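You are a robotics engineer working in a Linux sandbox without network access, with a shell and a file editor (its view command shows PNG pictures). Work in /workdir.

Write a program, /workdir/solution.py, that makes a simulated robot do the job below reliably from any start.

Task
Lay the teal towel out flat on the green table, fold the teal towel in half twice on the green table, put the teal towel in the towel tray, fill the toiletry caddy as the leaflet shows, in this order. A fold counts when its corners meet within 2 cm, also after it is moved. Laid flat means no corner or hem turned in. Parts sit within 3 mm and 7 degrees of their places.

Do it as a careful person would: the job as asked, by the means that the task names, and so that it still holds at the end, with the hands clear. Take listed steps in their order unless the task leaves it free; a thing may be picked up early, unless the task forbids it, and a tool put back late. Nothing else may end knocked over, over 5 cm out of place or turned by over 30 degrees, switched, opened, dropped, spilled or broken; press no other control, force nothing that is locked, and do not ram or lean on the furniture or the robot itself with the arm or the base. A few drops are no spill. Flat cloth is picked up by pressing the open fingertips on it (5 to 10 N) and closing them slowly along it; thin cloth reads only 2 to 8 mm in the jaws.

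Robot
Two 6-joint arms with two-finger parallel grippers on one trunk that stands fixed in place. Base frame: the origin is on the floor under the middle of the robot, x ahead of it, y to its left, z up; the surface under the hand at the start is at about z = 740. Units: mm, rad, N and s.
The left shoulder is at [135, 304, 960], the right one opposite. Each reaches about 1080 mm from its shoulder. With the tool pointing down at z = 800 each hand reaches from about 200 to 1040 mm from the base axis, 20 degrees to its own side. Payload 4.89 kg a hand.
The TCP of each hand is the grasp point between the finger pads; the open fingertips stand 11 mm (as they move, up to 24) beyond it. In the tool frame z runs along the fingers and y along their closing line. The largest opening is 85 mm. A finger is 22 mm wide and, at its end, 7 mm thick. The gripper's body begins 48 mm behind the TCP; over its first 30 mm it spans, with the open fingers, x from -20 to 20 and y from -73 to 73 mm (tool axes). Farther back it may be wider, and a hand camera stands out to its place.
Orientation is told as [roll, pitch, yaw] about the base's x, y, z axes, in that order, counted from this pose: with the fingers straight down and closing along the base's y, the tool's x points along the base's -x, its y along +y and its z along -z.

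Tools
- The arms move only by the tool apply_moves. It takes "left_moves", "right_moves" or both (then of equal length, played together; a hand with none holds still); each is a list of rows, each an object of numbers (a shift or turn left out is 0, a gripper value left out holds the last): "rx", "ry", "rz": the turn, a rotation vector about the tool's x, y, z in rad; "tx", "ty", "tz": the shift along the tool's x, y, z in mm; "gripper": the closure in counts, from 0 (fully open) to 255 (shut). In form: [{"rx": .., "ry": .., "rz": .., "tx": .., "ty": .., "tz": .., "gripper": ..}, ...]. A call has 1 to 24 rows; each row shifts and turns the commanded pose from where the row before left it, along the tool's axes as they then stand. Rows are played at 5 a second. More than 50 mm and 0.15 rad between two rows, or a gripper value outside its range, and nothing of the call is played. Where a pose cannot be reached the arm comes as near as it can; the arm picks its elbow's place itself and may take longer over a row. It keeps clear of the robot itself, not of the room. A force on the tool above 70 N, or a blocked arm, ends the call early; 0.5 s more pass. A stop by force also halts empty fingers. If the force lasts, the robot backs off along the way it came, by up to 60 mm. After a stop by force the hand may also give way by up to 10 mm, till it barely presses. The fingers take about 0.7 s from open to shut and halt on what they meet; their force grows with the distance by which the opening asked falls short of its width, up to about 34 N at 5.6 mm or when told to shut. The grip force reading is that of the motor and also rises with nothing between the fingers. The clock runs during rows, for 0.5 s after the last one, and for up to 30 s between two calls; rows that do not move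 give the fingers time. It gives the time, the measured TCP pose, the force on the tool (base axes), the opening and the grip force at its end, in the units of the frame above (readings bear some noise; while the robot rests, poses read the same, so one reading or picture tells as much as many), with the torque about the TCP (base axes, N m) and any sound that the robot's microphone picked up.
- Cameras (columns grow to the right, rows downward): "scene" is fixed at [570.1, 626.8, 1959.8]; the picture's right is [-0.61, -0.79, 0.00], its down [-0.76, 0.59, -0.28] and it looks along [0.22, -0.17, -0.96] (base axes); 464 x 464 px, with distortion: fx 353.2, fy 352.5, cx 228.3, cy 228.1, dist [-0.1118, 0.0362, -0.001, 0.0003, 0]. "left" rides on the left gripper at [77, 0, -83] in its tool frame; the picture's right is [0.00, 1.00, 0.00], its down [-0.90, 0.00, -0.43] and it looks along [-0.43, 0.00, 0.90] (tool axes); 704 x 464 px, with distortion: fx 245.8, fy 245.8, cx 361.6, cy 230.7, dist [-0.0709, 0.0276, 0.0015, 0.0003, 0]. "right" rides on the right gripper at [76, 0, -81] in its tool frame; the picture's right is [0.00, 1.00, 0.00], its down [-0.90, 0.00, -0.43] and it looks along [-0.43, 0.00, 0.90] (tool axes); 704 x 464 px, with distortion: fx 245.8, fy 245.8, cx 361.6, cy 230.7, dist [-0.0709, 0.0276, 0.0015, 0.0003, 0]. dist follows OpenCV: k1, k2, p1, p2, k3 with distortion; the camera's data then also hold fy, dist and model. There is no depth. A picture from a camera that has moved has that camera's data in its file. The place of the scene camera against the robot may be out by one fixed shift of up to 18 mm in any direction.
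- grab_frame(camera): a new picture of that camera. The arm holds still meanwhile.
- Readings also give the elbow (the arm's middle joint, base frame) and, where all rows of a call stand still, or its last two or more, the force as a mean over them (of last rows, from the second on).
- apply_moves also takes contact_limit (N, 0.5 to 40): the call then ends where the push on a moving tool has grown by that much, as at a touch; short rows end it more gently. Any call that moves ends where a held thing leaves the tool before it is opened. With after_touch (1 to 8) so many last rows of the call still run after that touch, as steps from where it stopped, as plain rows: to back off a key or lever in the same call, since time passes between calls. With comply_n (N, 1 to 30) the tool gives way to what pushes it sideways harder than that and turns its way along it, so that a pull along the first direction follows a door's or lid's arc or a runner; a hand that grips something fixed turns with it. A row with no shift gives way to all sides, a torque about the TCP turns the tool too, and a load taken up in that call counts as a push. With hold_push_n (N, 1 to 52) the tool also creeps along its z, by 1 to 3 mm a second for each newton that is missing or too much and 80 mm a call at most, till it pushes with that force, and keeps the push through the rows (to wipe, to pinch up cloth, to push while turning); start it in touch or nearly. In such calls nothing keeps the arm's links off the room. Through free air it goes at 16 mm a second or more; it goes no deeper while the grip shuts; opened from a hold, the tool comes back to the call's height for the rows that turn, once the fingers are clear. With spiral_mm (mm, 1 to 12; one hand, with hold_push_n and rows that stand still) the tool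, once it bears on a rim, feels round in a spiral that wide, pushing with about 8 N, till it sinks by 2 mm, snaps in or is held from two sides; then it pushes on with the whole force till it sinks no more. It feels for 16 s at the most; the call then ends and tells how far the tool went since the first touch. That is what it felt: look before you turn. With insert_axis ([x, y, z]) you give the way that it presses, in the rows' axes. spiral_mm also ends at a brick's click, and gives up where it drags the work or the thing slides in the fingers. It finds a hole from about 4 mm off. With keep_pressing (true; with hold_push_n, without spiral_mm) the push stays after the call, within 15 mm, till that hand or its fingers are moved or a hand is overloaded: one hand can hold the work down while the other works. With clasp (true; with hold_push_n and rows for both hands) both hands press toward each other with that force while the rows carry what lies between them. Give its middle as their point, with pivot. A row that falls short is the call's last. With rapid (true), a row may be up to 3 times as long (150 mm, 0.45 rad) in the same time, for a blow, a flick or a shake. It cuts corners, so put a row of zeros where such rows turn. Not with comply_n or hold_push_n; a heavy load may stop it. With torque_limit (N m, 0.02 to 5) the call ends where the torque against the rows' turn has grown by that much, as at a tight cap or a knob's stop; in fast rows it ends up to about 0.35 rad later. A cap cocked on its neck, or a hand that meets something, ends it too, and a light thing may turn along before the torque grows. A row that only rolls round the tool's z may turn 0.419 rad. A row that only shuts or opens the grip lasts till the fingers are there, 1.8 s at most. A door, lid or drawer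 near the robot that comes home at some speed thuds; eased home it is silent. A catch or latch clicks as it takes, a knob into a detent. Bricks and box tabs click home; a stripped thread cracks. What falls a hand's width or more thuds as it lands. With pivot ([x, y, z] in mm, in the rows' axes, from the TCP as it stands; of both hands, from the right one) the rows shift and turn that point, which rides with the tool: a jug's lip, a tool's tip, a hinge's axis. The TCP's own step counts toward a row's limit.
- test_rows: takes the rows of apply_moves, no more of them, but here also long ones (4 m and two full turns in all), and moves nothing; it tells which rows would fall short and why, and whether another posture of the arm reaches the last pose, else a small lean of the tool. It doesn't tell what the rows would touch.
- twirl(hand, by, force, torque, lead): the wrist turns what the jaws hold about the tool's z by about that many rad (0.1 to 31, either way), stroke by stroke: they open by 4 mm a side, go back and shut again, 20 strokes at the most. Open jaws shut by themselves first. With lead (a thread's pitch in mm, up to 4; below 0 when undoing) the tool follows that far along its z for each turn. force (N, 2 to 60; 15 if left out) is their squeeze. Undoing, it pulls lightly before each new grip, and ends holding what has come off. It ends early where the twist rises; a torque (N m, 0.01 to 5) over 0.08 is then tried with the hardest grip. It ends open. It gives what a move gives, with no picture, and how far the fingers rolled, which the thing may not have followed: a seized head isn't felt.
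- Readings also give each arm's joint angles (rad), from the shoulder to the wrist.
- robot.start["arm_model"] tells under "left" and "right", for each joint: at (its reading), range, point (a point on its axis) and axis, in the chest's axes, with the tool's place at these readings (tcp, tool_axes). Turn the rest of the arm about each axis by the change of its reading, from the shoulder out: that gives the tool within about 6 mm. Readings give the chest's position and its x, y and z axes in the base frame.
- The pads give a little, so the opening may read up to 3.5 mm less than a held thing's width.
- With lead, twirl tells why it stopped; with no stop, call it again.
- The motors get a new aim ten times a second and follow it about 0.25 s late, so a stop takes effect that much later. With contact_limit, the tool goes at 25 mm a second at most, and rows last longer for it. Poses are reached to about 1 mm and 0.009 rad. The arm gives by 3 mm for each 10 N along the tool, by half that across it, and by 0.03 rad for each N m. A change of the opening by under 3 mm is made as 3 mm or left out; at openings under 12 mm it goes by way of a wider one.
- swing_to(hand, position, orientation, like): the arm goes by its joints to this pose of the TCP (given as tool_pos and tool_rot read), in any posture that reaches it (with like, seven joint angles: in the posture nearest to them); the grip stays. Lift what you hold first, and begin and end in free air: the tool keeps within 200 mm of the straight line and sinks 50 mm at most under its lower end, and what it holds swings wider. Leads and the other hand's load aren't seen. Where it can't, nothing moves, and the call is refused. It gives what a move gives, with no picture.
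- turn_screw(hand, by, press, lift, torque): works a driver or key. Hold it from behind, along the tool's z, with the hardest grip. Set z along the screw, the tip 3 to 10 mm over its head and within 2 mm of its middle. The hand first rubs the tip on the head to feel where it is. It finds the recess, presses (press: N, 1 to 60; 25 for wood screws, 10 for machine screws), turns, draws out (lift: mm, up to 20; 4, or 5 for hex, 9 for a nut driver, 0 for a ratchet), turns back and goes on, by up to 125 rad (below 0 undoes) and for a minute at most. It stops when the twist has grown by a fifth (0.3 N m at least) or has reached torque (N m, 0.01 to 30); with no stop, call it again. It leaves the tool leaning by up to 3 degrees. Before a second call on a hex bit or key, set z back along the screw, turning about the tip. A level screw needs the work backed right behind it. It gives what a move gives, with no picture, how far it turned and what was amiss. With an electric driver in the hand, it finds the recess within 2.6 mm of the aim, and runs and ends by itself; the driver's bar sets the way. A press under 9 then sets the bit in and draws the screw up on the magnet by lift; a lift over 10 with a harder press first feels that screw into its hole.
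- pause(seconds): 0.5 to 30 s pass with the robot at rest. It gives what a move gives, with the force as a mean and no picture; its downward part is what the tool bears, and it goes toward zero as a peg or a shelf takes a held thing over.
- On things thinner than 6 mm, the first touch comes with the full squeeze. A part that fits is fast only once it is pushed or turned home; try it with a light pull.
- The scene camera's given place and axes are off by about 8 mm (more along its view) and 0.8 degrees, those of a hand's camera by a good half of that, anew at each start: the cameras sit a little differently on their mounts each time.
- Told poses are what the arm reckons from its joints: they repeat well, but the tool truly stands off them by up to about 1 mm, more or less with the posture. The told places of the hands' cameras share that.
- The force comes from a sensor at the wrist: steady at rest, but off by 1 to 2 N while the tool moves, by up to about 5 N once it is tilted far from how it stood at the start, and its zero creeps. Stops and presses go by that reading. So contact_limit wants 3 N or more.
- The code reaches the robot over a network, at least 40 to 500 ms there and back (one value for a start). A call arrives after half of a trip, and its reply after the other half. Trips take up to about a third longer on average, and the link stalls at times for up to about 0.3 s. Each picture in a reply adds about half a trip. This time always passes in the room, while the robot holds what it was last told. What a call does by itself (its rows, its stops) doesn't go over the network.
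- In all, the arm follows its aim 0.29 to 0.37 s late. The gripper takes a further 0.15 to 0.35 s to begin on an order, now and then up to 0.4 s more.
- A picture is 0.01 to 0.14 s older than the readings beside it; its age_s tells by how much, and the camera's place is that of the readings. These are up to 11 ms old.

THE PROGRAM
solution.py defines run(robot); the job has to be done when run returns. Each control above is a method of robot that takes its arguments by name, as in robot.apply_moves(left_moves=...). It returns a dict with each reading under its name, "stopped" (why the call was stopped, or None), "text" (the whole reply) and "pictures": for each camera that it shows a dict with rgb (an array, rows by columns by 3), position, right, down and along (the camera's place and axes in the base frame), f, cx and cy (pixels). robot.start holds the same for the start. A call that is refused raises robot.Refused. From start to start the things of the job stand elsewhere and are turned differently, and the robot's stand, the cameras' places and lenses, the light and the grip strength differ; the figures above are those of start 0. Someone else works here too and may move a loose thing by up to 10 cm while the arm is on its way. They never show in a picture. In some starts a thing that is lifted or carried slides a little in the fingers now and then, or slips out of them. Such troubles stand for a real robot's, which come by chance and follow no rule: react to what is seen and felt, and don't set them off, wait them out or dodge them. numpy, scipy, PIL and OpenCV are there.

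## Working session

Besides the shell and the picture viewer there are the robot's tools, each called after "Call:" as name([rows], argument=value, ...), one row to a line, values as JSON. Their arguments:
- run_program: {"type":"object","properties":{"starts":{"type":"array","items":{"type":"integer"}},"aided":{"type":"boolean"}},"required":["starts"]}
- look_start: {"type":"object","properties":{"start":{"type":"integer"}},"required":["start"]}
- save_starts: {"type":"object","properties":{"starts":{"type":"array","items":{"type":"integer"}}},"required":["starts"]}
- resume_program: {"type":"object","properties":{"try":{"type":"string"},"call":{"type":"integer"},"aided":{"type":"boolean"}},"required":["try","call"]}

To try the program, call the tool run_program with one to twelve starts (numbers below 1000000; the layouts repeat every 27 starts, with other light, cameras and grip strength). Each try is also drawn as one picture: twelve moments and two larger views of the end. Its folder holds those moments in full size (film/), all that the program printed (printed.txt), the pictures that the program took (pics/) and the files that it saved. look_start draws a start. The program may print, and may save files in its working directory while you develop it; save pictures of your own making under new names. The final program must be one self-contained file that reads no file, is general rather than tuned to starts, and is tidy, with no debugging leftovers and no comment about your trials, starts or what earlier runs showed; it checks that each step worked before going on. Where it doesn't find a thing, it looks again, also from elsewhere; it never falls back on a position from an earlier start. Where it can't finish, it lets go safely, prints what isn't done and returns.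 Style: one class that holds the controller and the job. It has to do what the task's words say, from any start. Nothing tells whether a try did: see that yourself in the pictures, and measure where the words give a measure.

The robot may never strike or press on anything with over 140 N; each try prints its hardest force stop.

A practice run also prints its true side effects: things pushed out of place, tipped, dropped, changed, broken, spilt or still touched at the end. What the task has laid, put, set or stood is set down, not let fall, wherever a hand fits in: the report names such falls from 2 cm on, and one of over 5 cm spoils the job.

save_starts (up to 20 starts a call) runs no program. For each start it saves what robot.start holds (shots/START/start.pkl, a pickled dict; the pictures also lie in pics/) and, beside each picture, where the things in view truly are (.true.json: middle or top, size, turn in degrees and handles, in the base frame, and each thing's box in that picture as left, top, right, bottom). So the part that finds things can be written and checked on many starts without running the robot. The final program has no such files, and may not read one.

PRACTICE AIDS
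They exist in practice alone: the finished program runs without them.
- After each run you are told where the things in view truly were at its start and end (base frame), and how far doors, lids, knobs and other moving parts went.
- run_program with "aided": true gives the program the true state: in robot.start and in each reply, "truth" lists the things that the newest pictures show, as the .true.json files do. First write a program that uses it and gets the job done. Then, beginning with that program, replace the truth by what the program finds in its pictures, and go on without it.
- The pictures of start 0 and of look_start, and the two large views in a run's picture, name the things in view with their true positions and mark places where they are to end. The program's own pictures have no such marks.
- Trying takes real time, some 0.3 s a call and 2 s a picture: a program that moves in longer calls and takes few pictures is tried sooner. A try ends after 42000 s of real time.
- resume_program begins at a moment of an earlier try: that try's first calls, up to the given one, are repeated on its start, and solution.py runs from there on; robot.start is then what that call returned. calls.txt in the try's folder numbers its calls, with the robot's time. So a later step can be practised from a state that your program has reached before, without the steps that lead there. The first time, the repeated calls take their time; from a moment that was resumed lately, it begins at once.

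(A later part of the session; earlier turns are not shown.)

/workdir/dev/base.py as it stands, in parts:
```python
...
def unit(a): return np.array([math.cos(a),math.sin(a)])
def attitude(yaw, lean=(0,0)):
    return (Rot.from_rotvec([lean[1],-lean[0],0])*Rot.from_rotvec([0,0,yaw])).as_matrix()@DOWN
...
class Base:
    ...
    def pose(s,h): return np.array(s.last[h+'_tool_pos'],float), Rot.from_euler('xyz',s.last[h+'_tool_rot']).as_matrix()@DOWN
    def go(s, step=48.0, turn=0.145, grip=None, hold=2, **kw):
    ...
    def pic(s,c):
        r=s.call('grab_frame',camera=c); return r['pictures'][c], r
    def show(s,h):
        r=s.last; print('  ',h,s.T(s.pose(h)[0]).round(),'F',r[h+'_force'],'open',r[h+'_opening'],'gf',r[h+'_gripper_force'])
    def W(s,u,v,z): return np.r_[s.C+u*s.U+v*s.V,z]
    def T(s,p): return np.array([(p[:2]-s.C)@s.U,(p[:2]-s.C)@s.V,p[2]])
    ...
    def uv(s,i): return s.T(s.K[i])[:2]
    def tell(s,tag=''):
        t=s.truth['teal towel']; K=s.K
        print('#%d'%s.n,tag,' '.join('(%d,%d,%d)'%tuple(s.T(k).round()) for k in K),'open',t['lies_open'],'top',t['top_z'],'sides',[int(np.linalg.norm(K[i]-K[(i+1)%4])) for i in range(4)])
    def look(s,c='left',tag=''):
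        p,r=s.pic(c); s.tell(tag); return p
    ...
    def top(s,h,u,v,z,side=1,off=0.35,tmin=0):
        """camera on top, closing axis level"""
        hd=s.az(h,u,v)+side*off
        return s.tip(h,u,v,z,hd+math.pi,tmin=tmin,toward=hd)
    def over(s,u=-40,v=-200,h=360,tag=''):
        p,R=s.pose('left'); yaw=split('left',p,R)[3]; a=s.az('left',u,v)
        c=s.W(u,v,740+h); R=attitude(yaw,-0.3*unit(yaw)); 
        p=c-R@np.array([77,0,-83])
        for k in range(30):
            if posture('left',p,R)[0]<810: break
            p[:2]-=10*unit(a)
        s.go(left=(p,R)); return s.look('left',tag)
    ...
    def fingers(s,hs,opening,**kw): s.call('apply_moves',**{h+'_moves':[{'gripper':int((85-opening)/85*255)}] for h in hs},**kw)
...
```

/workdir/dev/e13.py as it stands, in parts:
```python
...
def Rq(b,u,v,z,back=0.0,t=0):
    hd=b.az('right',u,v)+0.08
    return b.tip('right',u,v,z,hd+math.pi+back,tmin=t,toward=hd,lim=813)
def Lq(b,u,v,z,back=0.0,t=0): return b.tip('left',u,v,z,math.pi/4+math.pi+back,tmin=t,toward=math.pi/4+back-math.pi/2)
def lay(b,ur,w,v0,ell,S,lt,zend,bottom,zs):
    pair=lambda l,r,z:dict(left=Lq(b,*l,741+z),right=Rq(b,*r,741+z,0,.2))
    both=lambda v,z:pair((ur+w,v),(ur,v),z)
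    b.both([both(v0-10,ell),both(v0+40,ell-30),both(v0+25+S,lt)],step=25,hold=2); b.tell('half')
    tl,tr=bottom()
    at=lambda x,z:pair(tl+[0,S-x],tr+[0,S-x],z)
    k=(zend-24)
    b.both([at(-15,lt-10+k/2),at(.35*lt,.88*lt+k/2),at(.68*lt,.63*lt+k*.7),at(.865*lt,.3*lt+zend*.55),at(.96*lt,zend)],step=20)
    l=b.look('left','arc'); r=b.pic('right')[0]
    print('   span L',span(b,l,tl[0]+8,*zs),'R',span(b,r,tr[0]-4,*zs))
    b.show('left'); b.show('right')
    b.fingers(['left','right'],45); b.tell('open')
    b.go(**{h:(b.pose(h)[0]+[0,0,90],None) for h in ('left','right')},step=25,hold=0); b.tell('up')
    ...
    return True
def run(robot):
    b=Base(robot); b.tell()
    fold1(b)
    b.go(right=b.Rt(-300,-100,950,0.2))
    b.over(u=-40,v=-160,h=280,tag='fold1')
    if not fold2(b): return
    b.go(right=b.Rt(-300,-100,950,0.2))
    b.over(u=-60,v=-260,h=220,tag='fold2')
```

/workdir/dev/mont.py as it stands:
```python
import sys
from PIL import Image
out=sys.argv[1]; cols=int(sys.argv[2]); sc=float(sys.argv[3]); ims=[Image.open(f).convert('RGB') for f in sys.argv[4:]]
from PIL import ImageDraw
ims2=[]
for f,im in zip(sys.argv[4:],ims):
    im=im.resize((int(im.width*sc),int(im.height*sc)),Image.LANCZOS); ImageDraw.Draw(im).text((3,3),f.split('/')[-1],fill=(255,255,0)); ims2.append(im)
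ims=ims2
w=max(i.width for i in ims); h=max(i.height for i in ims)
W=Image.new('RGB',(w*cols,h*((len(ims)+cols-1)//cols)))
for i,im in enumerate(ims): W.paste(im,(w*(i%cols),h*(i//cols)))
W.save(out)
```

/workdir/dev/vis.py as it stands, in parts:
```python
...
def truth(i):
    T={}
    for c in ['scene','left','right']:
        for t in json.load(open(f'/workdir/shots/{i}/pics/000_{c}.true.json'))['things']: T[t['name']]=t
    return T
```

```bash
cd /workdir; R=$(ls -d runs/* | tail -1); cut -c1-200 $R/printed.txt; python3 dev/mont.py pics/a.png 3 0.75 $(ls $R/pics/*.png | tail -9)
```

```text
#1  (-169,-360,744) (-153,50,743) (136,44,746) (127,-366,743) open 0.99 top 748.0 sides [410, 289, 409, 295]
   right [-159. -347.  768.] F [-0.5, -2.3, 10.2] open 4.8 gf 8.1
   left [ 111. -354.  768.] F [0.5, -1.4, 5.5] open 3.9 gf 33.7
#7 pinched (-161,-346,743) (-158,38,743) (138,35,746) (128,-356,743) open 0.98 top 756.0 sides [384, 296, 390, 289]
   off right [ 2.  -0.9 -5.1] posture [811.81, 0.79, -2.93, 1297.12] time: 141.3 | left_tool_pos: [806.1, 581.4, 1163.1] | left_tool_rot: [-0.003, -0.007, -2.349] | left_force: [-0.4, -0.4, -0.8] | le
#8 hang (-194,-291,1131) (-188,-298,746) (106,-301,748) (98,-297,1138) open 0.07 top 1152.0 sides [385, 294, 390, 292]
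#9 touch (-195,-223,1082) (-190,-292,750) (100,-297,746) (96,-226,1086) open 0.19 top 1099.0 sides [339, 290, 347, 291]
#11 half (-196,-45,907) (-190,-292,750) (102,-293,747) (96,-45,908) open 0.63 top 920.0 sides [293, 292, 295, 292]
#14 mid (-182,-209,846) (-191,-290,750) (102,-293,747) (109,-212,845) open 0.52 top 858.0 sides [125, 292, 127, 291]
#17 arc (-183,-257,763) (-191,-290,751) (102,-293,747) (109,-260,764) open 0.52 top 777.0 sides [36, 292, 37, 292]
   span L [np.float64(-266.0), np.float64(-95.0)] R [np.float64(-289.5), np.float64(-104.0)]
   left [  92. -259.  788.] F [-0.5, -0.4, -0.1] open 3.9 gf 33.9
   right [-177. -257.  787.] F [0.1, 0.5, 0.9] open 4.8 gf 7.9
#19 open (-183,-279,759) (-191,-290,750) (103,-293,743) (110,-286,749) open 0.52 top 771.0 sides [15, 293, 11, 292]
#20 up (-184,-291,753) (-191,-291,747) (103,-293,743) (110,-286,749) open 0.52 top 762.0 sides [9, 293, 11, 293]
ERR left [7. 7.] right [7. 0.]
#23 fold1 (-184,-291,753) (-191,-291,747) (103,-293,743) (110,-286,749) open 0.52 top 762.0 sides [9, 293, 11, 293]
   left [-179. -274.  768.] F [0.7, 0.0, 6.7] open 7.6 gf 17.8
   right [-179. -119.  771.] F [-0.1, 1.1, 7.8] open 8.1 gf 21.1
#29 pinched (-177,-293,768) (-175,-291,743) (91,-300,743) (97,-293,749) open 0.48 top 771.0 sides [25, 266, 10, 274]
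[ 7.47400000e+02  2.73100000e+02  7.71400000e+02 -7.98831801e-01
  1.59316384e-01  1.87514432e-01]
   off right [-0.5 -1.2 -5.4] posture [810.55, 0.63, -1.45, 1020.9] time: 178.9 | left_tool_pos: [658.8, 401.0, 829.8] | left_tool_rot: [0.213, 0.007, -0.785] | left_force: [-0.7, -0.2, -0.6] | left_m
   left [-151. -272.  830.] F [-0.7, -0.2, -0.6] open 7.1 gf 16.0
   right [-155. -118.  827.] F [-0.5, 0.4, 0.4] open 7.6 gf 20.2
#31 lifted (-150,-291,829) (-148,-291,806) (91,-300,743) (97,-293,749) open 0.43 top 833.0 sides [23, 246, 10, 259]
#33 hang (19,-419,1059) (21,-422,1035) (22,-428,764) (14,-421,765) open 0.07 top 1062.0 sides [24, 271, 10, 294]
   left [   3. -420. 1059.] F [-1.3, -1.1, -0.3] open 6.9 gf 15.6
   right [-164. -415. 1052.] F [0.4, 1.5, 0.4] open 6.9 gf 18.3
#34 touch (19,-269,1004) (21,-272,979) (19,-346,743) (22,-316,743) open 0.14 top 1007.0 sides [25, 247, 29, 265]
#36 half (19,-141,876) (20,-143,851) (18,-345,745) (22,-316,743) open 0.35 top 879.0 sides [25, 228, 29, 220]
#39 mid (20,-262,844) (21,-264,820) (18,-345,745) (22,-316,743) open 0.26 top 847.0 sides [24, 110, 29, 114]
#42 arc (20,-293,801) (21,-296,776) (18,-345,745) (22,-316,743) open 0.26 top 804.0 sides [25, 58, 29, 62]
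   span L [np.float64(-336.0), np.float64(-182.5)] R [np.float64(-327.0), np.float64(-194.5)]
   left [   3. -293.  800.] F [-0.4, -0.3, -0.2] open 6.9 gf 15.0
   right [-159. -291.  798.] F [-0.2, 0.6, 0.8] open 6.9 gf 17.7
#44 open (16,-310,792) (19,-337,753) (18,-345,744) (22,-316,743) open 0.26 top 792.0 sides [47, 11, 29, 49]
#45 up (22,-329,762) (20,-338,752) (18,-345,744) (22,-316,743) open 0.26 top 770.0 sides [13, 10, 29, 22]
#48 fold2 (22,-329,762) (20,-338,752) (18,-345,744) (22,-316,743) open 0.26 top 770.0 sides [13, 10, 29, 22]
   left [ -74. -277.  779.] F [-1.2, 0.1, 2.0] open 34.7 gf 0.0
   left [ -74. -401.  778.] F [0.8, -0.7, 2.7] open 34.7 gf 0.1
#52 slid (21,-453,756) (19,-456,737) (17,-460,724) (22,-436,738) open 0.26 top 769.0 sides [19, 13, 27, 24]
#55 overhang (21,-453,756) (19,-456,737) (18,-459,723) (22,-436,738) open 0.26 top 769.0 sides [19, 14, 27, 24]
```

View /workdir/pics/a.png

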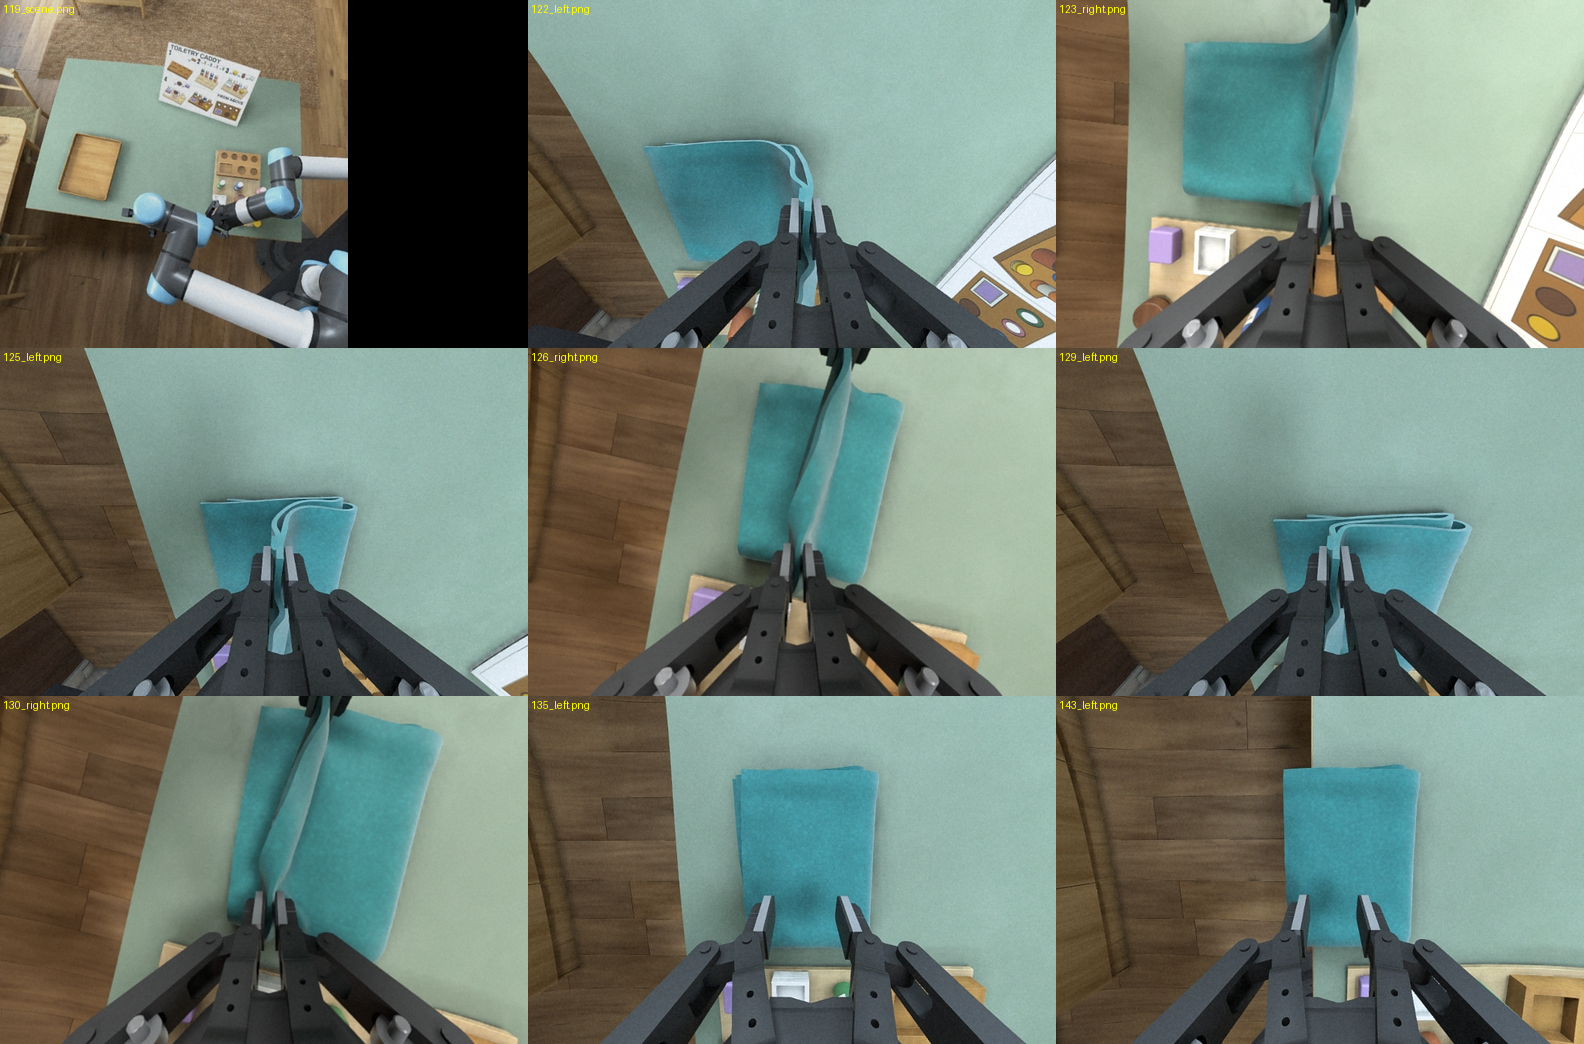

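```bash
cd /workdir; python3 - <<'EOF'
s=open('dev/e13.py').read()
head=s[:s.index('def lay(')]
open('dev/e15.py','w').write(head+'''
def run(robot):
    b=Base(robot); b.tell()
    w=153; ur=-150; ell=270
    both=lambda v,z,dz=0:dict(left=Lq(b,ur+w,v,741+z),right=Rq(b,ur,v,741+z+dz,0,.2))
    def st(tag,*pts,step=25):
        b.both([both(*p) for p in pts],step=step,hold=2); k=[b.T(x) for x in b.K]
        print('%-8s hand v %d z %d | inner v %d z %d | outer v %d z %d | offset %d'%(tag,pts[-1][0],pts[-1][1],k[2][1],k[2][2],k[3][1],k[3][2],k[3][1]-k[2][1]))
    st('a',(-390,ell+5)); st('a',(-370,ell-3)); st('a',(-350,ell-10)); st('a',(-330,ell-17)); b.pic('left'); st('a',(-300,ell-25)); st('a',(-270,ell-32)); b.pic('left')
    st('a',(-200,ell-100)); st('e drag',(-130,ell-100)); st('e drag',(-60,ell-100)); b.pic('left')
    st('up',(-130,ell+25),step=40)
    st('c',(-150,ell+5),(-200,ell-30)); st('c',(-330,115)); b.pic('left')
    st('up',(-330,ell+25),(-450,ell+25),step=40)
    st('b',(-450,ell-50)); st('b',(-370,ell-60)); st('b',(-300,ell-80)); st('b',(-190,115)); b.pic('left')
''')
EOF
cat dev/base.py dev/e15.py > solution.py
```

```text
(no output)
```

Call:
resume_program(try="016_start0", call=92, aided=true)

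```text
start 0: the program ran to its end; ended at 218 s after 23 calls; force stops 0; side effects: gs towel is still touched; picture: runs/017_start0/film.png
truly, at the start (base frame, mm): teal towel middle [816.0, 455.0, 764.0], its own corners [[929.0, 456.0, 743.0], [792.0, 402.0, 742.0], [774.0, 332.0, 749.0], [836.0, 606.0, 746.0]], 26% lying open; green table top [958.0, 315.0, 740.0], turned -135.0 degrees; towel tray inside top [1087.0, 709.0, 746.0], turned -140.0 degrees; toiletry caddy middle [656.0, 150.0, 759.0], turned -135.0 degrees; shampoo bottle middle [634.0, 284.0, 787.0], turned -135.0 degrees; conditioner bottle middle [497.0, 162.0, 787.0], turned -158.0 degrees; shower gel bottle middle [578.0, 228.0, 787.0], turned -135.0 degrees; body lotion bottle middle [460.0, 209.0, 787.0], turned -175.0 degrees; soap dish middle [585.0, 333.0, 759.0], turned -135.0 degrees; lavender soap middle [535.0, 383.0, 758.0], turned -135.0 degrees; cotton bud pot middle [533.0, 260.0, 774.0], turned -112.0 degrees; pot lid middle [456.0, 320.0, 757.0], turned -138.0 degrees; lip balm tin middle [400.0, 268.0, 760.0], turned -82.0 degrees; toiletries board middle [580.0, 226.0, 744.0], turned -135.0 degrees
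truly, at the end (base frame, mm): teal towel middle [714.0, 449.0, 780.0], its own corners [[838.0, 463.0, 879.0], [837.0, 466.0, 854.0], [685.0, 617.0, 750.0], [686.0, 606.0, 744.0]], 38% lying open; green table top [958.0, 315.0, 740.0], turned -135.0 degrees; towel tray inside top [1087.0, 709.0, 746.0], turned -140.0 degrees; toiletry caddy middle [656.0, 150.0, 759.0], turned -135.0 degrees; shampoo bottle middle [634.0, 284.0, 787.0], turned -135.0 degrees; conditioner bottle middle [497.0, 162.0, 787.0], turned -158.0 degrees; shower gel bottle middle [578.0, 228.0, 787.0], turned -135.0 degrees; body lotion bottle middle [460.0, 209.0, 787.0], turned -175.0 degrees; soap dish middle [585.0, 333.0, 759.0], turned -135.0 degrees; lavender soap middle [535.0, 383.0, 758.0], turned -135.0 degrees; cotton bud pot middle [533.0, 260.0, 774.0], turned -112.0 degrees; pot lid middle [456.0, 320.0, 757.0], turned -138.0 degrees; lip balm tin middle [400.0, 268.0, 760.0], turned -82.0 degrees; toiletries board middle [580.0, 226.0, 744.0], turned -135.0 degrees; towel tray middle [1087.0, 709.0, 754.0], turned -140.0 degrees; caddy leaflet middle [1043.0, 43.0, 873.0], turned -149.0 degrees
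#1  (19,-419,1059) (21,-422,1035) (22,-428,764) (14,-421,765) open 0.07 top 1062.0 sides [24, 271, 10, 294]
a        hand v -390 z 275 | inner v -400 z 744 | outer v -394 z 745 | offset 6
a        hand v -370 z 267 | inner v -387 z 743 | outer v -378 z 745 | offset 9
a        hand v -350 z 260 | inner v -388 z 743 | outer v -376 z 745 | offset 12
a        hand v -330 z 253 | inner v -389 z 744 | outer v -376 z 744 | offset 13
a        hand v -300 z 245 | inner v -374 z 744 | outer v -361 z 743 | offset 12
a        hand v -270 z 238 | inner v -355 z 746 | outer v -342 z 743 | offset 12
a        hand v -200 z 170 | inner v -352 z 747 | outer v -340 z 743 | offset 12
e drag   hand v -130 z 170 | inner v -291 z 747 | outer v -278 z 743 | offset 12
e drag   hand v -60 z 170 | inner v -224 z 747 | outer v -212 z 743 | offset 12
up       hand v -130 z 295 | inner v -125 z 764 | outer v -120 z 763 | offset 4
c        hand v -200 z 240 | inner v -152 z 743 | outer v -143 z 749 | offset 8
c        hand v -330 z 115 | inner v -152 z 743 | outer v -142 z 749 | offset 9
up       hand v -450 z 295 | inner v -439 z 764 | outer v -436 z 763 | offset 2
b        hand v -450 z 220 | inner v -444 z 689 | outer v -438 z 689 | offset 5
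b        hand v -370 z 210 | inner v -439 z 689 | outer v -432 z 690 | offset 6
b        hand v -300 z 190 | inner v -449 z 718 | outer v -441 z 716 | offset 7
b        hand v -190 z 115 | inner v -406 z 750 | outer v -398 z 744 | offset 8
```

```bash
cd /workdir; R=$(ls -d runs/* | tail -1); cut -c1-200 $R/printed.txt | grep -v "off r"; python3 dev/mont.py pics/a.png 3 0.85 $(ls $R/pics/*.png | tail -5)
```

```text
#1  (19,-419,1059) (21,-422,1035) (22,-428,764) (14,-421,765) open 0.07 top 1062.0 sides [24, 271, 10, 294]
a        hand v -390 z 275 | inner v -400 z 744 | outer v -394 z 745 | offset 6
a        hand v -370 z 267 | inner v -387 z 743 | outer v -378 z 745 | offset 9
a        hand v -350 z 260 | inner v -388 z 743 | outer v -376 z 745 | offset 12
a        hand v -330 z 253 | inner v -389 z 744 | outer v -376 z 744 | offset 13
a        hand v -300 z 245 | inner v -374 z 744 | outer v -361 z 743 | offset 12
a        hand v -270 z 238 | inner v -355 z 746 | outer v -342 z 743 | offset 12
a        hand v -200 z 170 | inner v -352 z 747 | outer v -340 z 743 | offset 12
e drag   hand v -130 z 170 | inner v -291 z 747 | outer v -278 z 743 | offset 12
e drag   hand v -60 z 170 | inner v -224 z 747 | outer v -212 z 743 | offset 12
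up       hand v -130 z 295 | inner v -125 z 764 | outer v -120 z 763 | offset 4
c        hand v -200 z 240 | inner v -152 z 743 | outer v -143 z 749 | offset 8
c        hand v -330 z 115 | inner v -152 z 743 | outer v -142 z 749 | offset 9
up       hand v -450 z 295 | inner v -439 z 764 | outer v -436 z 763 | offset 2
b        hand v -450 z 220 | inner v -444 z 689 | outer v -438 z 689 | offset 5
b        hand v -370 z 210 | inner v -439 z 689 | outer v -432 z 690 | offset 6
b        hand v -300 z 190 | inner v -449 z 718 | outer v -441 z 716 | offset 7
b        hand v -190 z 115 | inner v -406 z 750 | outer v -398 z 744 | offset 8
```

View /workdir/pics/a.png

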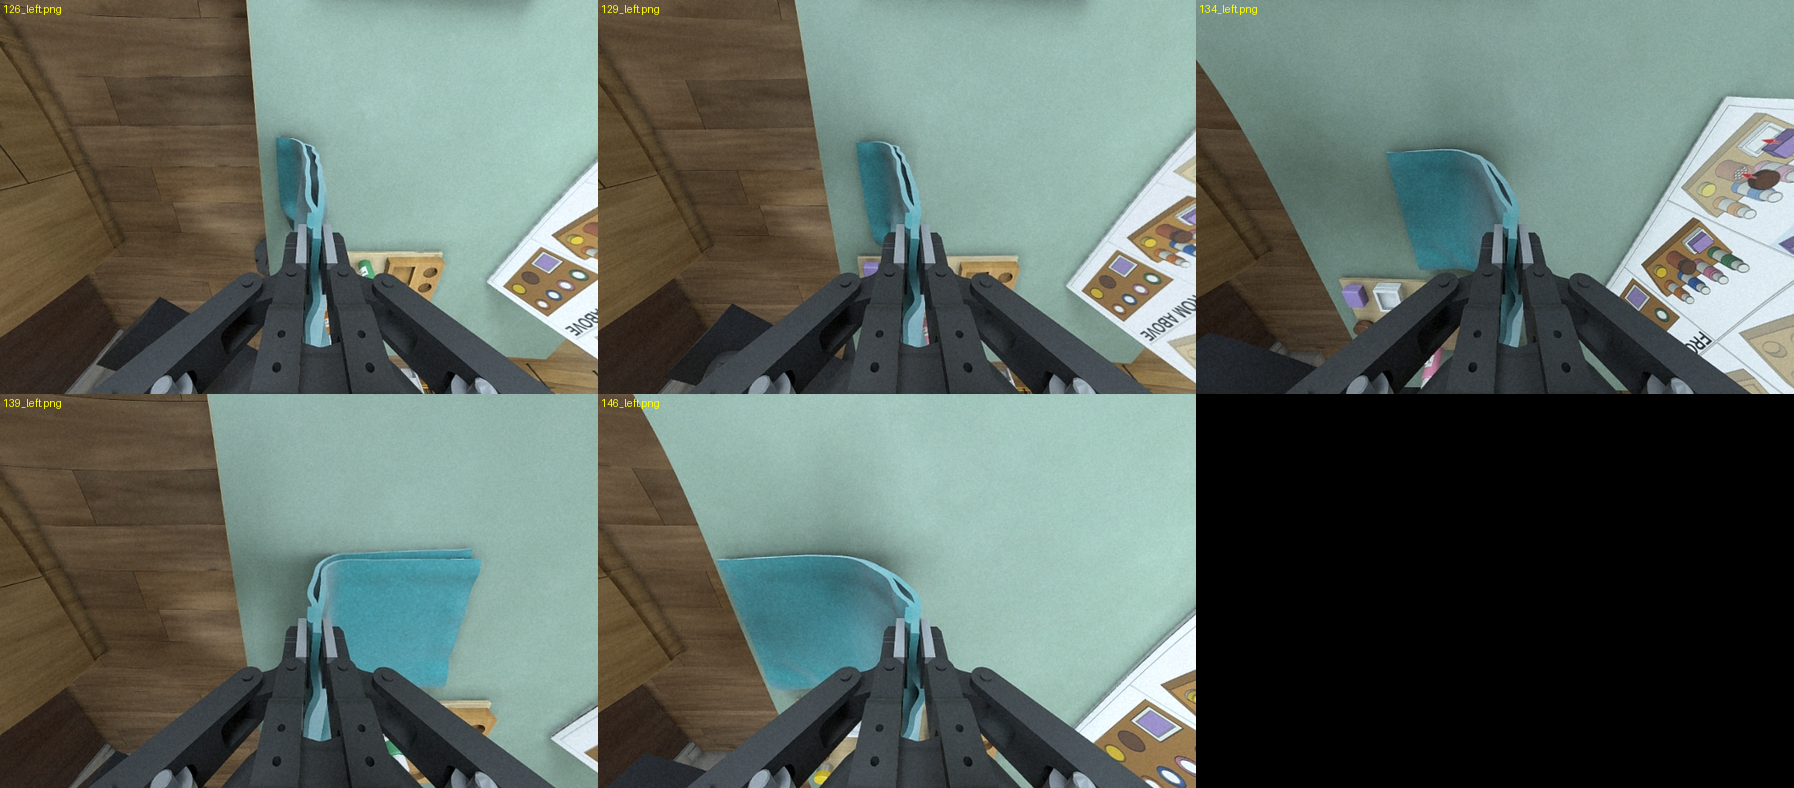

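```bash
cd /workdir; python3 - <<'EOF'
s=open('dev/e13.py').read()
head=s[:s.index('def lay(')]
open('dev/e16.py','w').write(head+'''
def run(robot):
    b=Base(robot); b.tell()
    w=153; ur=-150; ell=270; S=145; lt=112; zend=36
    pair=lambda l,r,z:dict(left=Lq(b,*l,741+z),right=Rq(b,*r,741+z,0,.2))
    both=lambda v,z:pair((ur+w,v),(ur,v),z)
    b.both([both(-450,ell+25)],hold=3); b.both([both(-450,ell-50),both(-370,ell-60),both(-300,ell-80),both(-160,115)],step=22); b.tell('half')
    k=b.uv(2)+[0,4]; tl,tr=k+[-17,0],k+[-17-w,0]
    at=lambda x,z:pair(tl+[0,S-x],tr+[0,S-x],z); k=12
    b.both([at(-15,lt-10+k/2)],step=20); b.look('left','back'); b.pic('right')
    b.both([at(.35*lt,.88*lt+k/2),at(.68*lt,.63*lt+k*.7),at(.865*lt,.3*lt+zend*.55)],step=20); b.look('left','mid'); b.pic('right')
    b.both([at(.96*lt,zend)],step=20); b.tell('low')
    b.fingers(['left','right'],45); b.tell('open')
    b.go(**{h:(b.pose(h)[0]+[0,0,90],None) for h in ('left','right')},step=25,hold=0); b.tell('up')
    b.go(right=b.top('right',-330,-230,1000,off=0.1,tmin=0.9))
    b.over(u=-60,v=-300,h=220,tag='fold2')
    k=np.mean([b.uv(i) for i in range(4)],0); c=k+[-95,60]; dv=-455-k[1]
    b.go(left=Lq(b,*c,820),grip=150,hold=0); b.go(left=Lq(b,*c,772),step=25,hold=1)
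    b.go(left=Lq(b,*c,740),step=4,contact_limit=3.5,hold=0); b.show('left')
    b.go(left=(b.pose('left')[0]+np.r_[dv*b.V,0],None),step=12,hold_push_n=3); b.show('left'); b.tell('slid')
    b.go(left=(b.pose('left')[0]+[0,0,90],None),step=25,hold=0)
    def H(u,v,z,hd,t):
        a=math.pi/4-hd; R=attitude(a+math.pi/2,t*unit(a)); return b.W(u,v,z)-23*R[:,2],R
    k=np.mean([b.uv(i) for i in range(4)],0); hd=math.radians(120); e=unit(hd); tip=np.array([k[0]-26,-424])
    b.go(left=[H(*(tip-60*e),880,hd,1.1),H(*(tip-75*e),753,hd,1.1)],grip=0); b.look('left','before')
    b.go(left=H(*tip,751,hd,1.1),step=15); b.look('left','at'); b.show('left')
    b.fingers(['left'],0); b.show('left'); b.look('left','clamped')
    b.go(left=[H(*(tip+20*e),830,hd,1.1),H(*(tip+70*e),960,hd,1.1),H(*(tip+70*e),1030,hd,1.1)],step=22,hold=4); b.show('left'); b.look('left','lifted'); b.pic('right')
    t=b.truth['teal towel']; print('hull',[b.T(np.array(p)).round() for p in t['corners']],b.T(np.array(t['centre'])).round())
    tr=b.T(np.array(b.truth['towel tray inside']['top']))[:2]; tau=math.radians(5); print(tr)
    hd=tau+math.radians(30); e=unit(hd); ex,ey=unit(tau),unit(tau+math.pi/2)
    tip=tr-15*ex-10*ey+(-72+31)*ex+(-100+26)*ey; print('tip',tip)
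    b.go(left=H(*(tip+100*e),1020,hd,1.1),step=30,hold=4); b.look('left','over tray'); b.pic('right')
    t=b.truth['teal towel']; print('hull',[b.T(np.array(p)).round() for p in t['corners']],b.T(np.array(t['centre'])).round())
    b.go(left=[H(*(tip+110*e),950,hd,1.1),H(*(tip+75*e),870,hd,1.0)],step=15); b.look('left','half down'); b.pic('right')
    b.go(left=[H(*(tip+30*e),810,hd,.85),H(*tip,778,hd,.7)],step=15); b.look('left','down'); b.show('left')
    b.fingers(['left'],32); b.tell('open')
    b.go(left=[H(*(tip-32*e),792,hd,.7),H(*(tip-60*e),880,hd,.7)],step=12); b.tell('out')
    b.over(u=tr[0]-60,v=tr[1]-60,h=260,tag='tray')
    t=b.truth['teal towel']; print('hull',[b.T(np.array(p)).round() for p in t['corners']],b.T(np.array(t['centre'])).round())
''')
EOF
cat dev/base.py dev/e16.py > solution.py
```

```text
(no output)
```

Call:
resume_program(try="016_start0", call=92, aided=true)

```text
start 0: the program ran to its end; ended at 251 s after 42 calls; force stops 0; side effects: none; picture: runs/018_start0/film.png
truly, at the start (base frame, mm): teal towel middle [816.0, 455.0, 764.0], its own corners [[929.0, 456.0, 743.0], [792.0, 402.0, 742.0], [774.0, 332.0, 749.0], [836.0, 606.0, 746.0]], 26% lying open; green table top [958.0, 315.0, 740.0], turned -135.0 degrees; towel tray inside top [1087.0, 709.0, 746.0], turned -140.0 degrees; toiletry caddy middle [656.0, 150.0, 759.0], turned -135.0 degrees; shampoo bottle middle [634.0, 284.0, 787.0], turned -135.0 degrees; conditioner bottle middle [497.0, 162.0, 787.0], turned -158.0 degrees; shower gel bottle middle [578.0, 228.0, 787.0], turned -135.0 degrees; body lotion bottle middle [460.0, 209.0, 787.0], turned -175.0 degrees; soap dish middle [585.0, 333.0, 759.0], turned -135.0 degrees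; lavender soap middle [535.0, 383.0, 758.0], turned -135.0 degrees; cotton bud pot middle [533.0, 260.0, 774.0], turned -112.0 degrees; pot lid middle [456.0, 320.0, 757.0], turned -138.0 degrees; lip balm tin middle [400.0, 268.0, 760.0], turned -82.0 degrees; toiletries board middle [580.0, 226.0, 744.0], turned -135.0 degrees
truly, at the end (base frame, mm): teal towel middle [1053.0, 743.0, 766.0], its own corners [[949.0, 733.0, 766.0], [949.0, 717.0, 758.0], [951.0, 714.0, 751.0], [958.0, 719.0, 749.0]], 21% lying open; green table top [958.0, 315.0, 740.0], turned -135.0 degrees; towel tray inside top [1087.0, 709.0, 746.0], turned -140.0 degrees; toiletry caddy middle [656.0, 150.0, 759.0], turned -135.0 degrees; shampoo bottle middle [634.0, 284.0, 787.0], turned -135.0 degrees; conditioner bottle middle [497.0, 162.0, 787.0], turned -158.0 degrees; shower gel bottle middle [578.0, 228.0, 787.0], turned -135.0 degrees; body lotion bottle middle [460.0, 209.0, 787.0], turned -175.0 degrees; soap dish middle [585.0, 333.0, 759.0], turned -135.0 degrees; lavender soap middle [535.0, 383.0, 758.0], turned -135.0 degrees; cotton bud pot middle [533.0, 260.0, 774.0], turned -112.0 degrees; pot lid middle [456.0, 320.0, 757.0], turned -138.0 degrees; lip balm tin middle [400.0, 268.0, 760.0], turned -82.0 degrees; towel tray middle [1087.0, 709.0, 754.0], turned -140.0 degrees; toiletries board middle [580.0, 226.0, 744.0], turned -135.0 degrees
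truly, parts that move: brown mailer front wall turns from 90 (shut) to 0 (open) degrees: 0 at the start, 0 to 0 on the way, 0 at the end; brown mailer left front ear turns from 90 (shut) to 0 (open) degrees: -0 at the start, -0 to -0 on the way, -0 at the end; brown mailer right front ear turns from 90 (shut) to 0 (open) degrees: -0 at the start, -0 to -0 on the way, -0 at the end
378,750) (13,-369,744) open 0.26 top 804.0 sides [24, 46, 12, 64]
#11 open (13,-354,791) (17,-379,755) (17,-379,749) (13,-369,743) open 0.26 top 791.0 sides [44, 6, 12, 50]
#12 up (18,-369,763) (18,-380,754) (17,-379,748) (13,-369,743) open 0.26 top 769.0 sides [13, 6, 11, 20]
#15 fold2 (18,-369,763) (18,-380,754) (17,-379,748) (13,-369,743) open 0.26 top 769.0 sides [13, 6, 11, 20]
   left [ -78. -314.  779.] F [-1.1, 0.0, 2.3] open 34.7 gf 0.0
   left [ -78. -394.  778.] F [0.9, -1.1, 3.2] open 34.7 gf 0.1
#19 slid (20,-448,759) (18,-456,742) (17,-454,737) (14,-444,734) open 0.27 top 766.0 sides [18, 5, 10, 25]
#23 before (20,-448,759) (18,-456,741) (17,-454,736) (13,-443,734) open 0.27 top 766.0 sides [19, 5, 11, 26]
#25 at (20,-448,759) (18,-456,741) (17,-454,736) (13,-443,734) open 0.27 top 766.0 sides [19, 5, 11, 26]
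   left [   1. -442.  762.] F [0.1, -3.8, 1.2] open 84.9 gf 0.1
   left [   1. -442.  762.] F [0.3, -4.1, 3.1] open 10.8 gf 31.8
#27 clamped (18,-446,771) (15,-457,767) (6,-437,757) (4,-431,752) open 0.26 top 771.0 sides [12, 24, 8, 28]
   left [ -35. -381. 1040.] F [0.3, -3.8, 0.2] open 10.8 gf 30.4
#29 lifted (-18,-385,1050) (-21,-397,1046) (-30,-376,1035) (-32,-370,1030) open 0.12 top 1050.0 sides [12, 25, 8, 29]
hull [array([ -85., -307.,  893.]), array([  27., -332.,  956.]), array([ -47., -449.,  895.]), array([-128., -353.,  853.])] [ -64. -363.  951.]
[ 369.81684656 -187.38329701]
tip [ 321.35102586 -275.94437325]
#32 over tray (385,-250,1040) (373,-246,1037) (392,-235,1025) (399,-233,1021) open 0.12 top 1040.0 sides [12, 24, 8, 29]
hull [array([ 409., -128.,  847.]), array([ 460., -165.,  888.]), array([ 450., -283.,  945.]), array([ 319., -197.,  904.])] [ 406. -198.  942.]
#35 half down (366,-261,893) (354,-257,891) (371,-246,877) (377,-245,872) open 0.14 top 893.0 sides [12, 24, 8, 28]
#38 down (313,-301,808) (300,-298,809) (313,-290,790) (318,-290,783) open 0.2 top 809.0 sides [13, 24, 9, 28]
   left [ 310. -285.  796.] F [-0.6, -1.9, 1.6] open 10.3 gf 30.2
#39 open (315,-298,815) (297,-300,805) (305,-296,785) (314,-294,775) open 0.2 top 815.0 sides [20, 22, 13, 40]
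#40 out (289,-302,766) (278,-291,758) (277,-287,751) (286,-286,749) open 0.21 top 802.0 sides [17, 7, 8, 23]
#42 tray (289,-302,766) (278,-291,758) (277,-287,751) (286,-286,749) open 0.21 top 802.0 sides [17, 7, 8, 23]
hull [array([ 300., -190.,  754.]), array([ 434., -141.,  757.]), array([ 426., -326.,  752.]), array([ 278., -291.,  758.])] [ 370. -235.  766.]
```

```bash
cd /workdir; R=$(ls -d runs/* | tail -1); cut -c1-220 $R/printed.txt | grep -v "off r"; python3 dev/mont.py pics/a.png 4 0.65 $(ls $R/pics/*.png | tail -12)
```

```text
#1  (19,-419,1059) (21,-422,1035) (22,-428,764) (14,-421,765) open 0.07 top 1062.0 sides [24, 271, 10, 294]
#3 half (19,-161,878) (21,-163,854) (18,-378,750) (13,-369,744) open 0.38 top 881.0 sides [24, 238, 12, 248]
#5 back (17,-214,873) (18,-217,848) (18,-378,750) (13,-369,744) open 0.31 top 876.0 sides [25, 188, 12, 202]
#8 mid (16,-326,819) (18,-329,794) (18,-378,750) (13,-369,744) open 0.26 top 822.0 sides [25, 66, 12, 86]
#10 low (17,-337,800) (18,-339,776) (18,-378,750) (13,-369,744) open 0.26 top 804.0 sides [24, 46, 12, 64]
#11 open (13,-354,791) (17,-379,755) (17,-379,749) (13,-369,743) open 0.26 top 791.0 sides [44, 6, 12, 50]
#12 up (18,-369,763) (18,-380,754) (17,-379,748) (13,-369,743) open 0.26 top 769.0 sides [13, 6, 11, 20]
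#15 fold2 (18,-369,763) (18,-380,754) (17,-379,748) (13,-369,743) open 0.26 top 769.0 sides [13, 6, 11, 20]
   left [ -78. -314.  779.] F [-1.1, 0.0, 2.3] open 34.7 gf 0.0
   left [ -78. -394.  778.] F [0.9, -1.1, 3.2] open 34.7 gf 0.1
#19 slid (20,-448,759) (18,-456,742) (17,-454,737) (14,-444,734) open 0.27 top 766.0 sides [18, 5, 10, 25]
#23 before (20,-448,759) (18,-456,741) (17,-454,736) (13,-443,734) open 0.27 top 766.0 sides [19, 5, 11, 26]
#25 at (20,-448,759) (18,-456,741) (17,-454,736) (13,-443,734) open 0.27 top 766.0 sides [19, 5, 11, 26]
   left [   1. -442.  762.] F [0.1, -3.8, 1.2] open 84.9 gf 0.1
   left [   1. -442.  762.] F [0.3, -4.1, 3.1] open 10.8 gf 31.8
#27 clamped (18,-446,771) (15,-457,767) (6,-437,757) (4,-431,752) open 0.26 top 771.0 sides [12, 24, 8, 28]
   left [ -35. -381. 1040.] F [0.3, -3.8, 0.2] open 10.8 gf 30.4
#29 lifted (-18,-385,1050) (-21,-397,1046) (-30,-376,1035) (-32,-370,1030) open 0.12 top 1050.0 sides [12, 25, 8, 29]
hull [array([ -85., -307.,  893.]), array([  27., -332.,  956.]), array([ -47., -449.,  895.]), array([-128., -353.,  853.])] [ -64. -363.  951.]
[ 369.81684656 -187.38329701]
tip [ 321.35102586 -275.94437325]
#32 over tray (385,-250,1040) (373,-246,1037) (392,-235,1025) (399,-233,1021) open 0.12 top 1040.0 sides [12, 24, 8, 29]
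hull [array([ 409., -128.,  847.]), array([ 460., -165.,  888.]), array([ 450., -283.,  945.]), array([ 319., -197.,  904.])] [ 406. -198.  942.]
#35 half down (366,-261,893) (354,-257,891) (371,-246,877) (377,-245,872) open 0.14 top 893.0 sides [12, 24, 8, 28]
#38 down (313,-301,808) (300,-298,809) (313,-290,790) (318,-290,783) open 0.2 top 809.0 sides [13, 24, 9, 28]
   left [ 310. -285.  796.] F [-0.6, -1.9, 1.6] open 10.3 gf 30.2
#39 open (315,-298,815) (297,-300,805) (305,-296,785) (314,-294,775) open 0.2 top 815.0 sides [20, 22, 13, 40]
#40 out (289,-302,766) (278,-291,758) (277,-287,751) (286,-286,749) open 0.21 top 802.0 sides [17, 7, 8, 23]
#42 tray (289,-302,766) (278,-291,758) (277,-287,751) (286,-286,749) open 0.21 top 802.0 sides [17, 7, 8, 23]
hull [array([ 300., -190.,  754.]), array([ 434., -141.,  757.]), array([ 426., -326.,  752.]), array([ 278., -291.,  758.])] [ 370. -235.  766.]
```

View /workdir/pics/a.png

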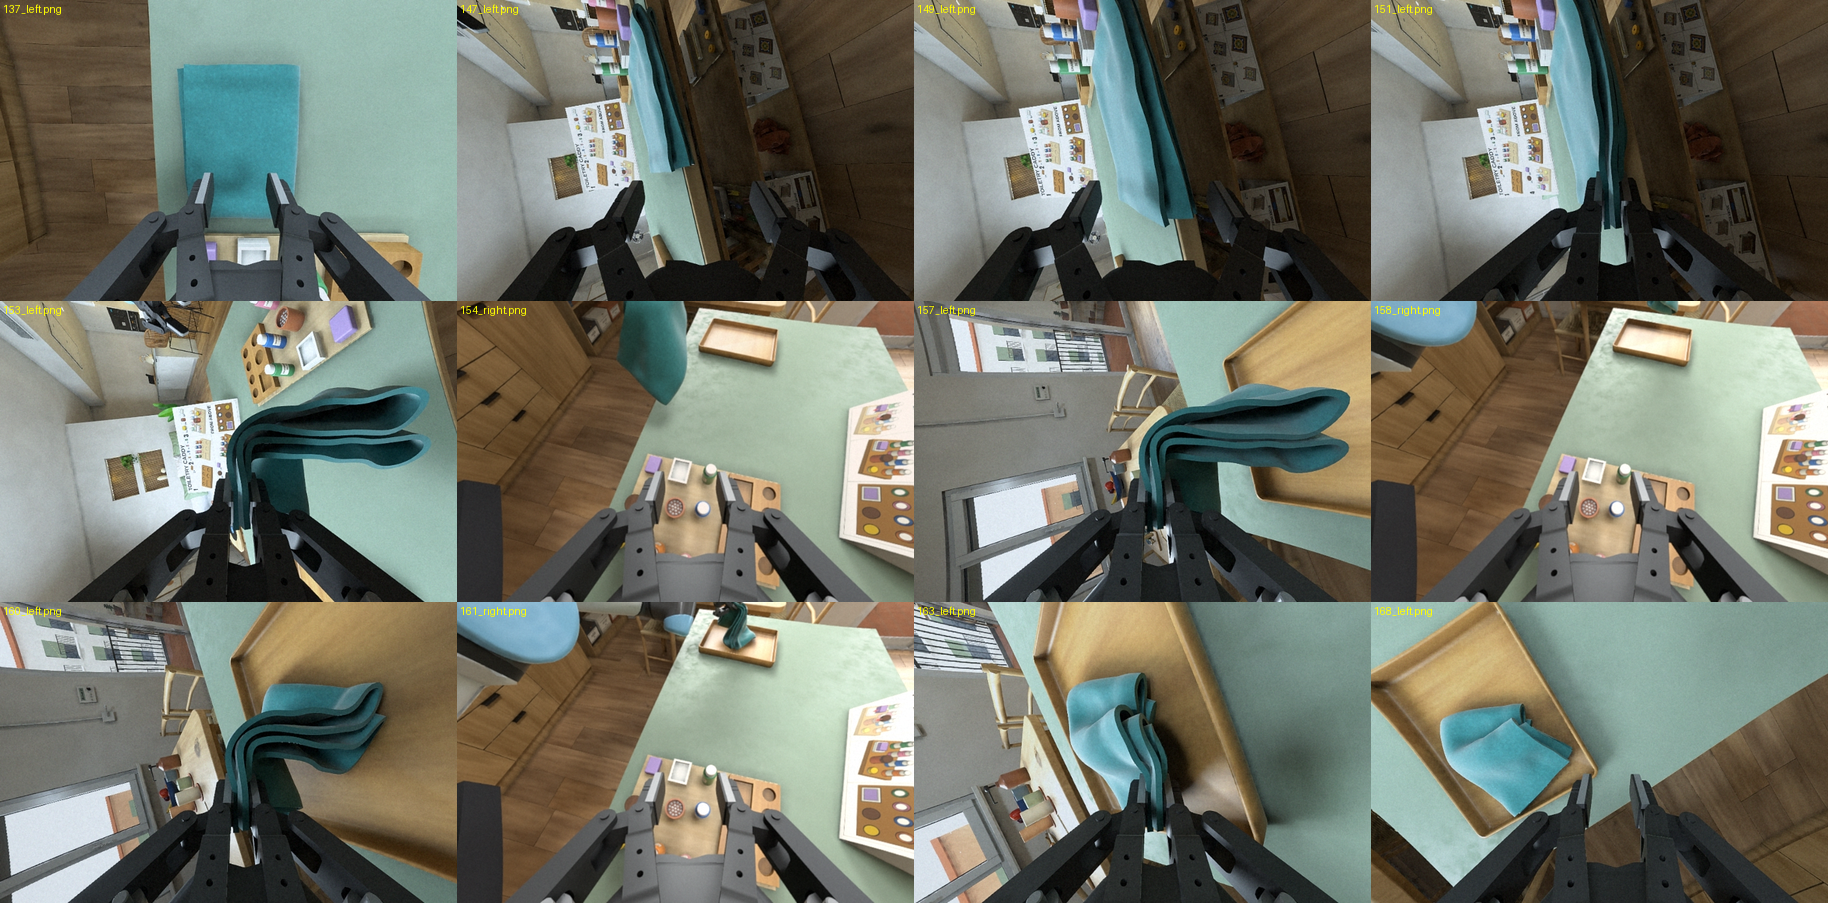

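```bash
cd /workdir; python3 - <<'EOF'
s=open('dev/e13.py').read()
head=s[:s.index('def lay(')]
open('dev/e17.py','w').write(head+'''
def run(robot):
    b=Base(robot); b.tell()
    def H(u,v,z,hd,t):
        a=math.pi/4-hd; R=attitude(a+math.pi/2,t*unit(a)); return b.W(u,v,z)-23*R[:,2],R
    def hull():
        t=b.truth['teal towel']; print('   hull',[b.T(np.array(p)).round().tolist() for p in t['corners']],b.T(np.array(t['centre'])).round())
    k=np.mean([b.uv(i) for i in range(4)],0); hd=math.radians(90); e=unit(hd); tip=np.array([k[0]-92,-419])
    b.go(left=[H(*(tip-60*e),880,hd,1.1),H(*(tip-75*e),753,hd,1.1)],grip=0)
    b.go(left=H(*tip,751,hd,1.1),step=15)
    b.fingers(['left'],0); b.show('left'); b.look('left','clamped')
    b.go(left=[H(*(tip+15*e),810,hd,1.1),H(*(tip+70*e),900,hd,1.1),H(*(tip+70*e),930,hd,1.1)],step=15,hold=4); b.show('left'); b.look('left','lifted'); b.pic('right'); hull()
    tr=b.T(np.array(b.truth['towel tray inside']['top']))[:2]; tau=math.radians(5); print(tr)
    hd=tau+math.radians(8); e=unit(hd); ex,ey=unit(tau),unit(tau+math.pi/2)
    tip=tr-12*ex-10*ey+(-72+31)*ex; print('tip',tip)
    b.go(left=H(*(tip+85*e),930,hd,1.1),step=30,hold=4); b.look('left','over tray'); b.pic('right'); hull()
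    b.go(left=[H(*(tip+85*e),875,hd,1.1),H(*(tip+55*e),835,hd,1.1)],step=10); b.look('left','half down'); b.pic('right'); hull()
    b.go(left=[H(*(tip+20*e),800,hd,1.05),H(*tip,784,hd,1.0)],step=10); b.look('left','down'); b.show('left'); hull()
    b.fingers(['left'],28); b.tell('open')
    b.go(left=[H(*(tip-45*e),790,hd,1.0),H(*(tip-70*e),880,hd,.8)],step=12); b.tell('out')
    b.over(u=tr[0]-60,v=tr[1]-60,h=260,tag='tray'); hull()
''')
EOF
cat dev/base.py dev/e17.py > solution.py
```

```text
(no output)
```

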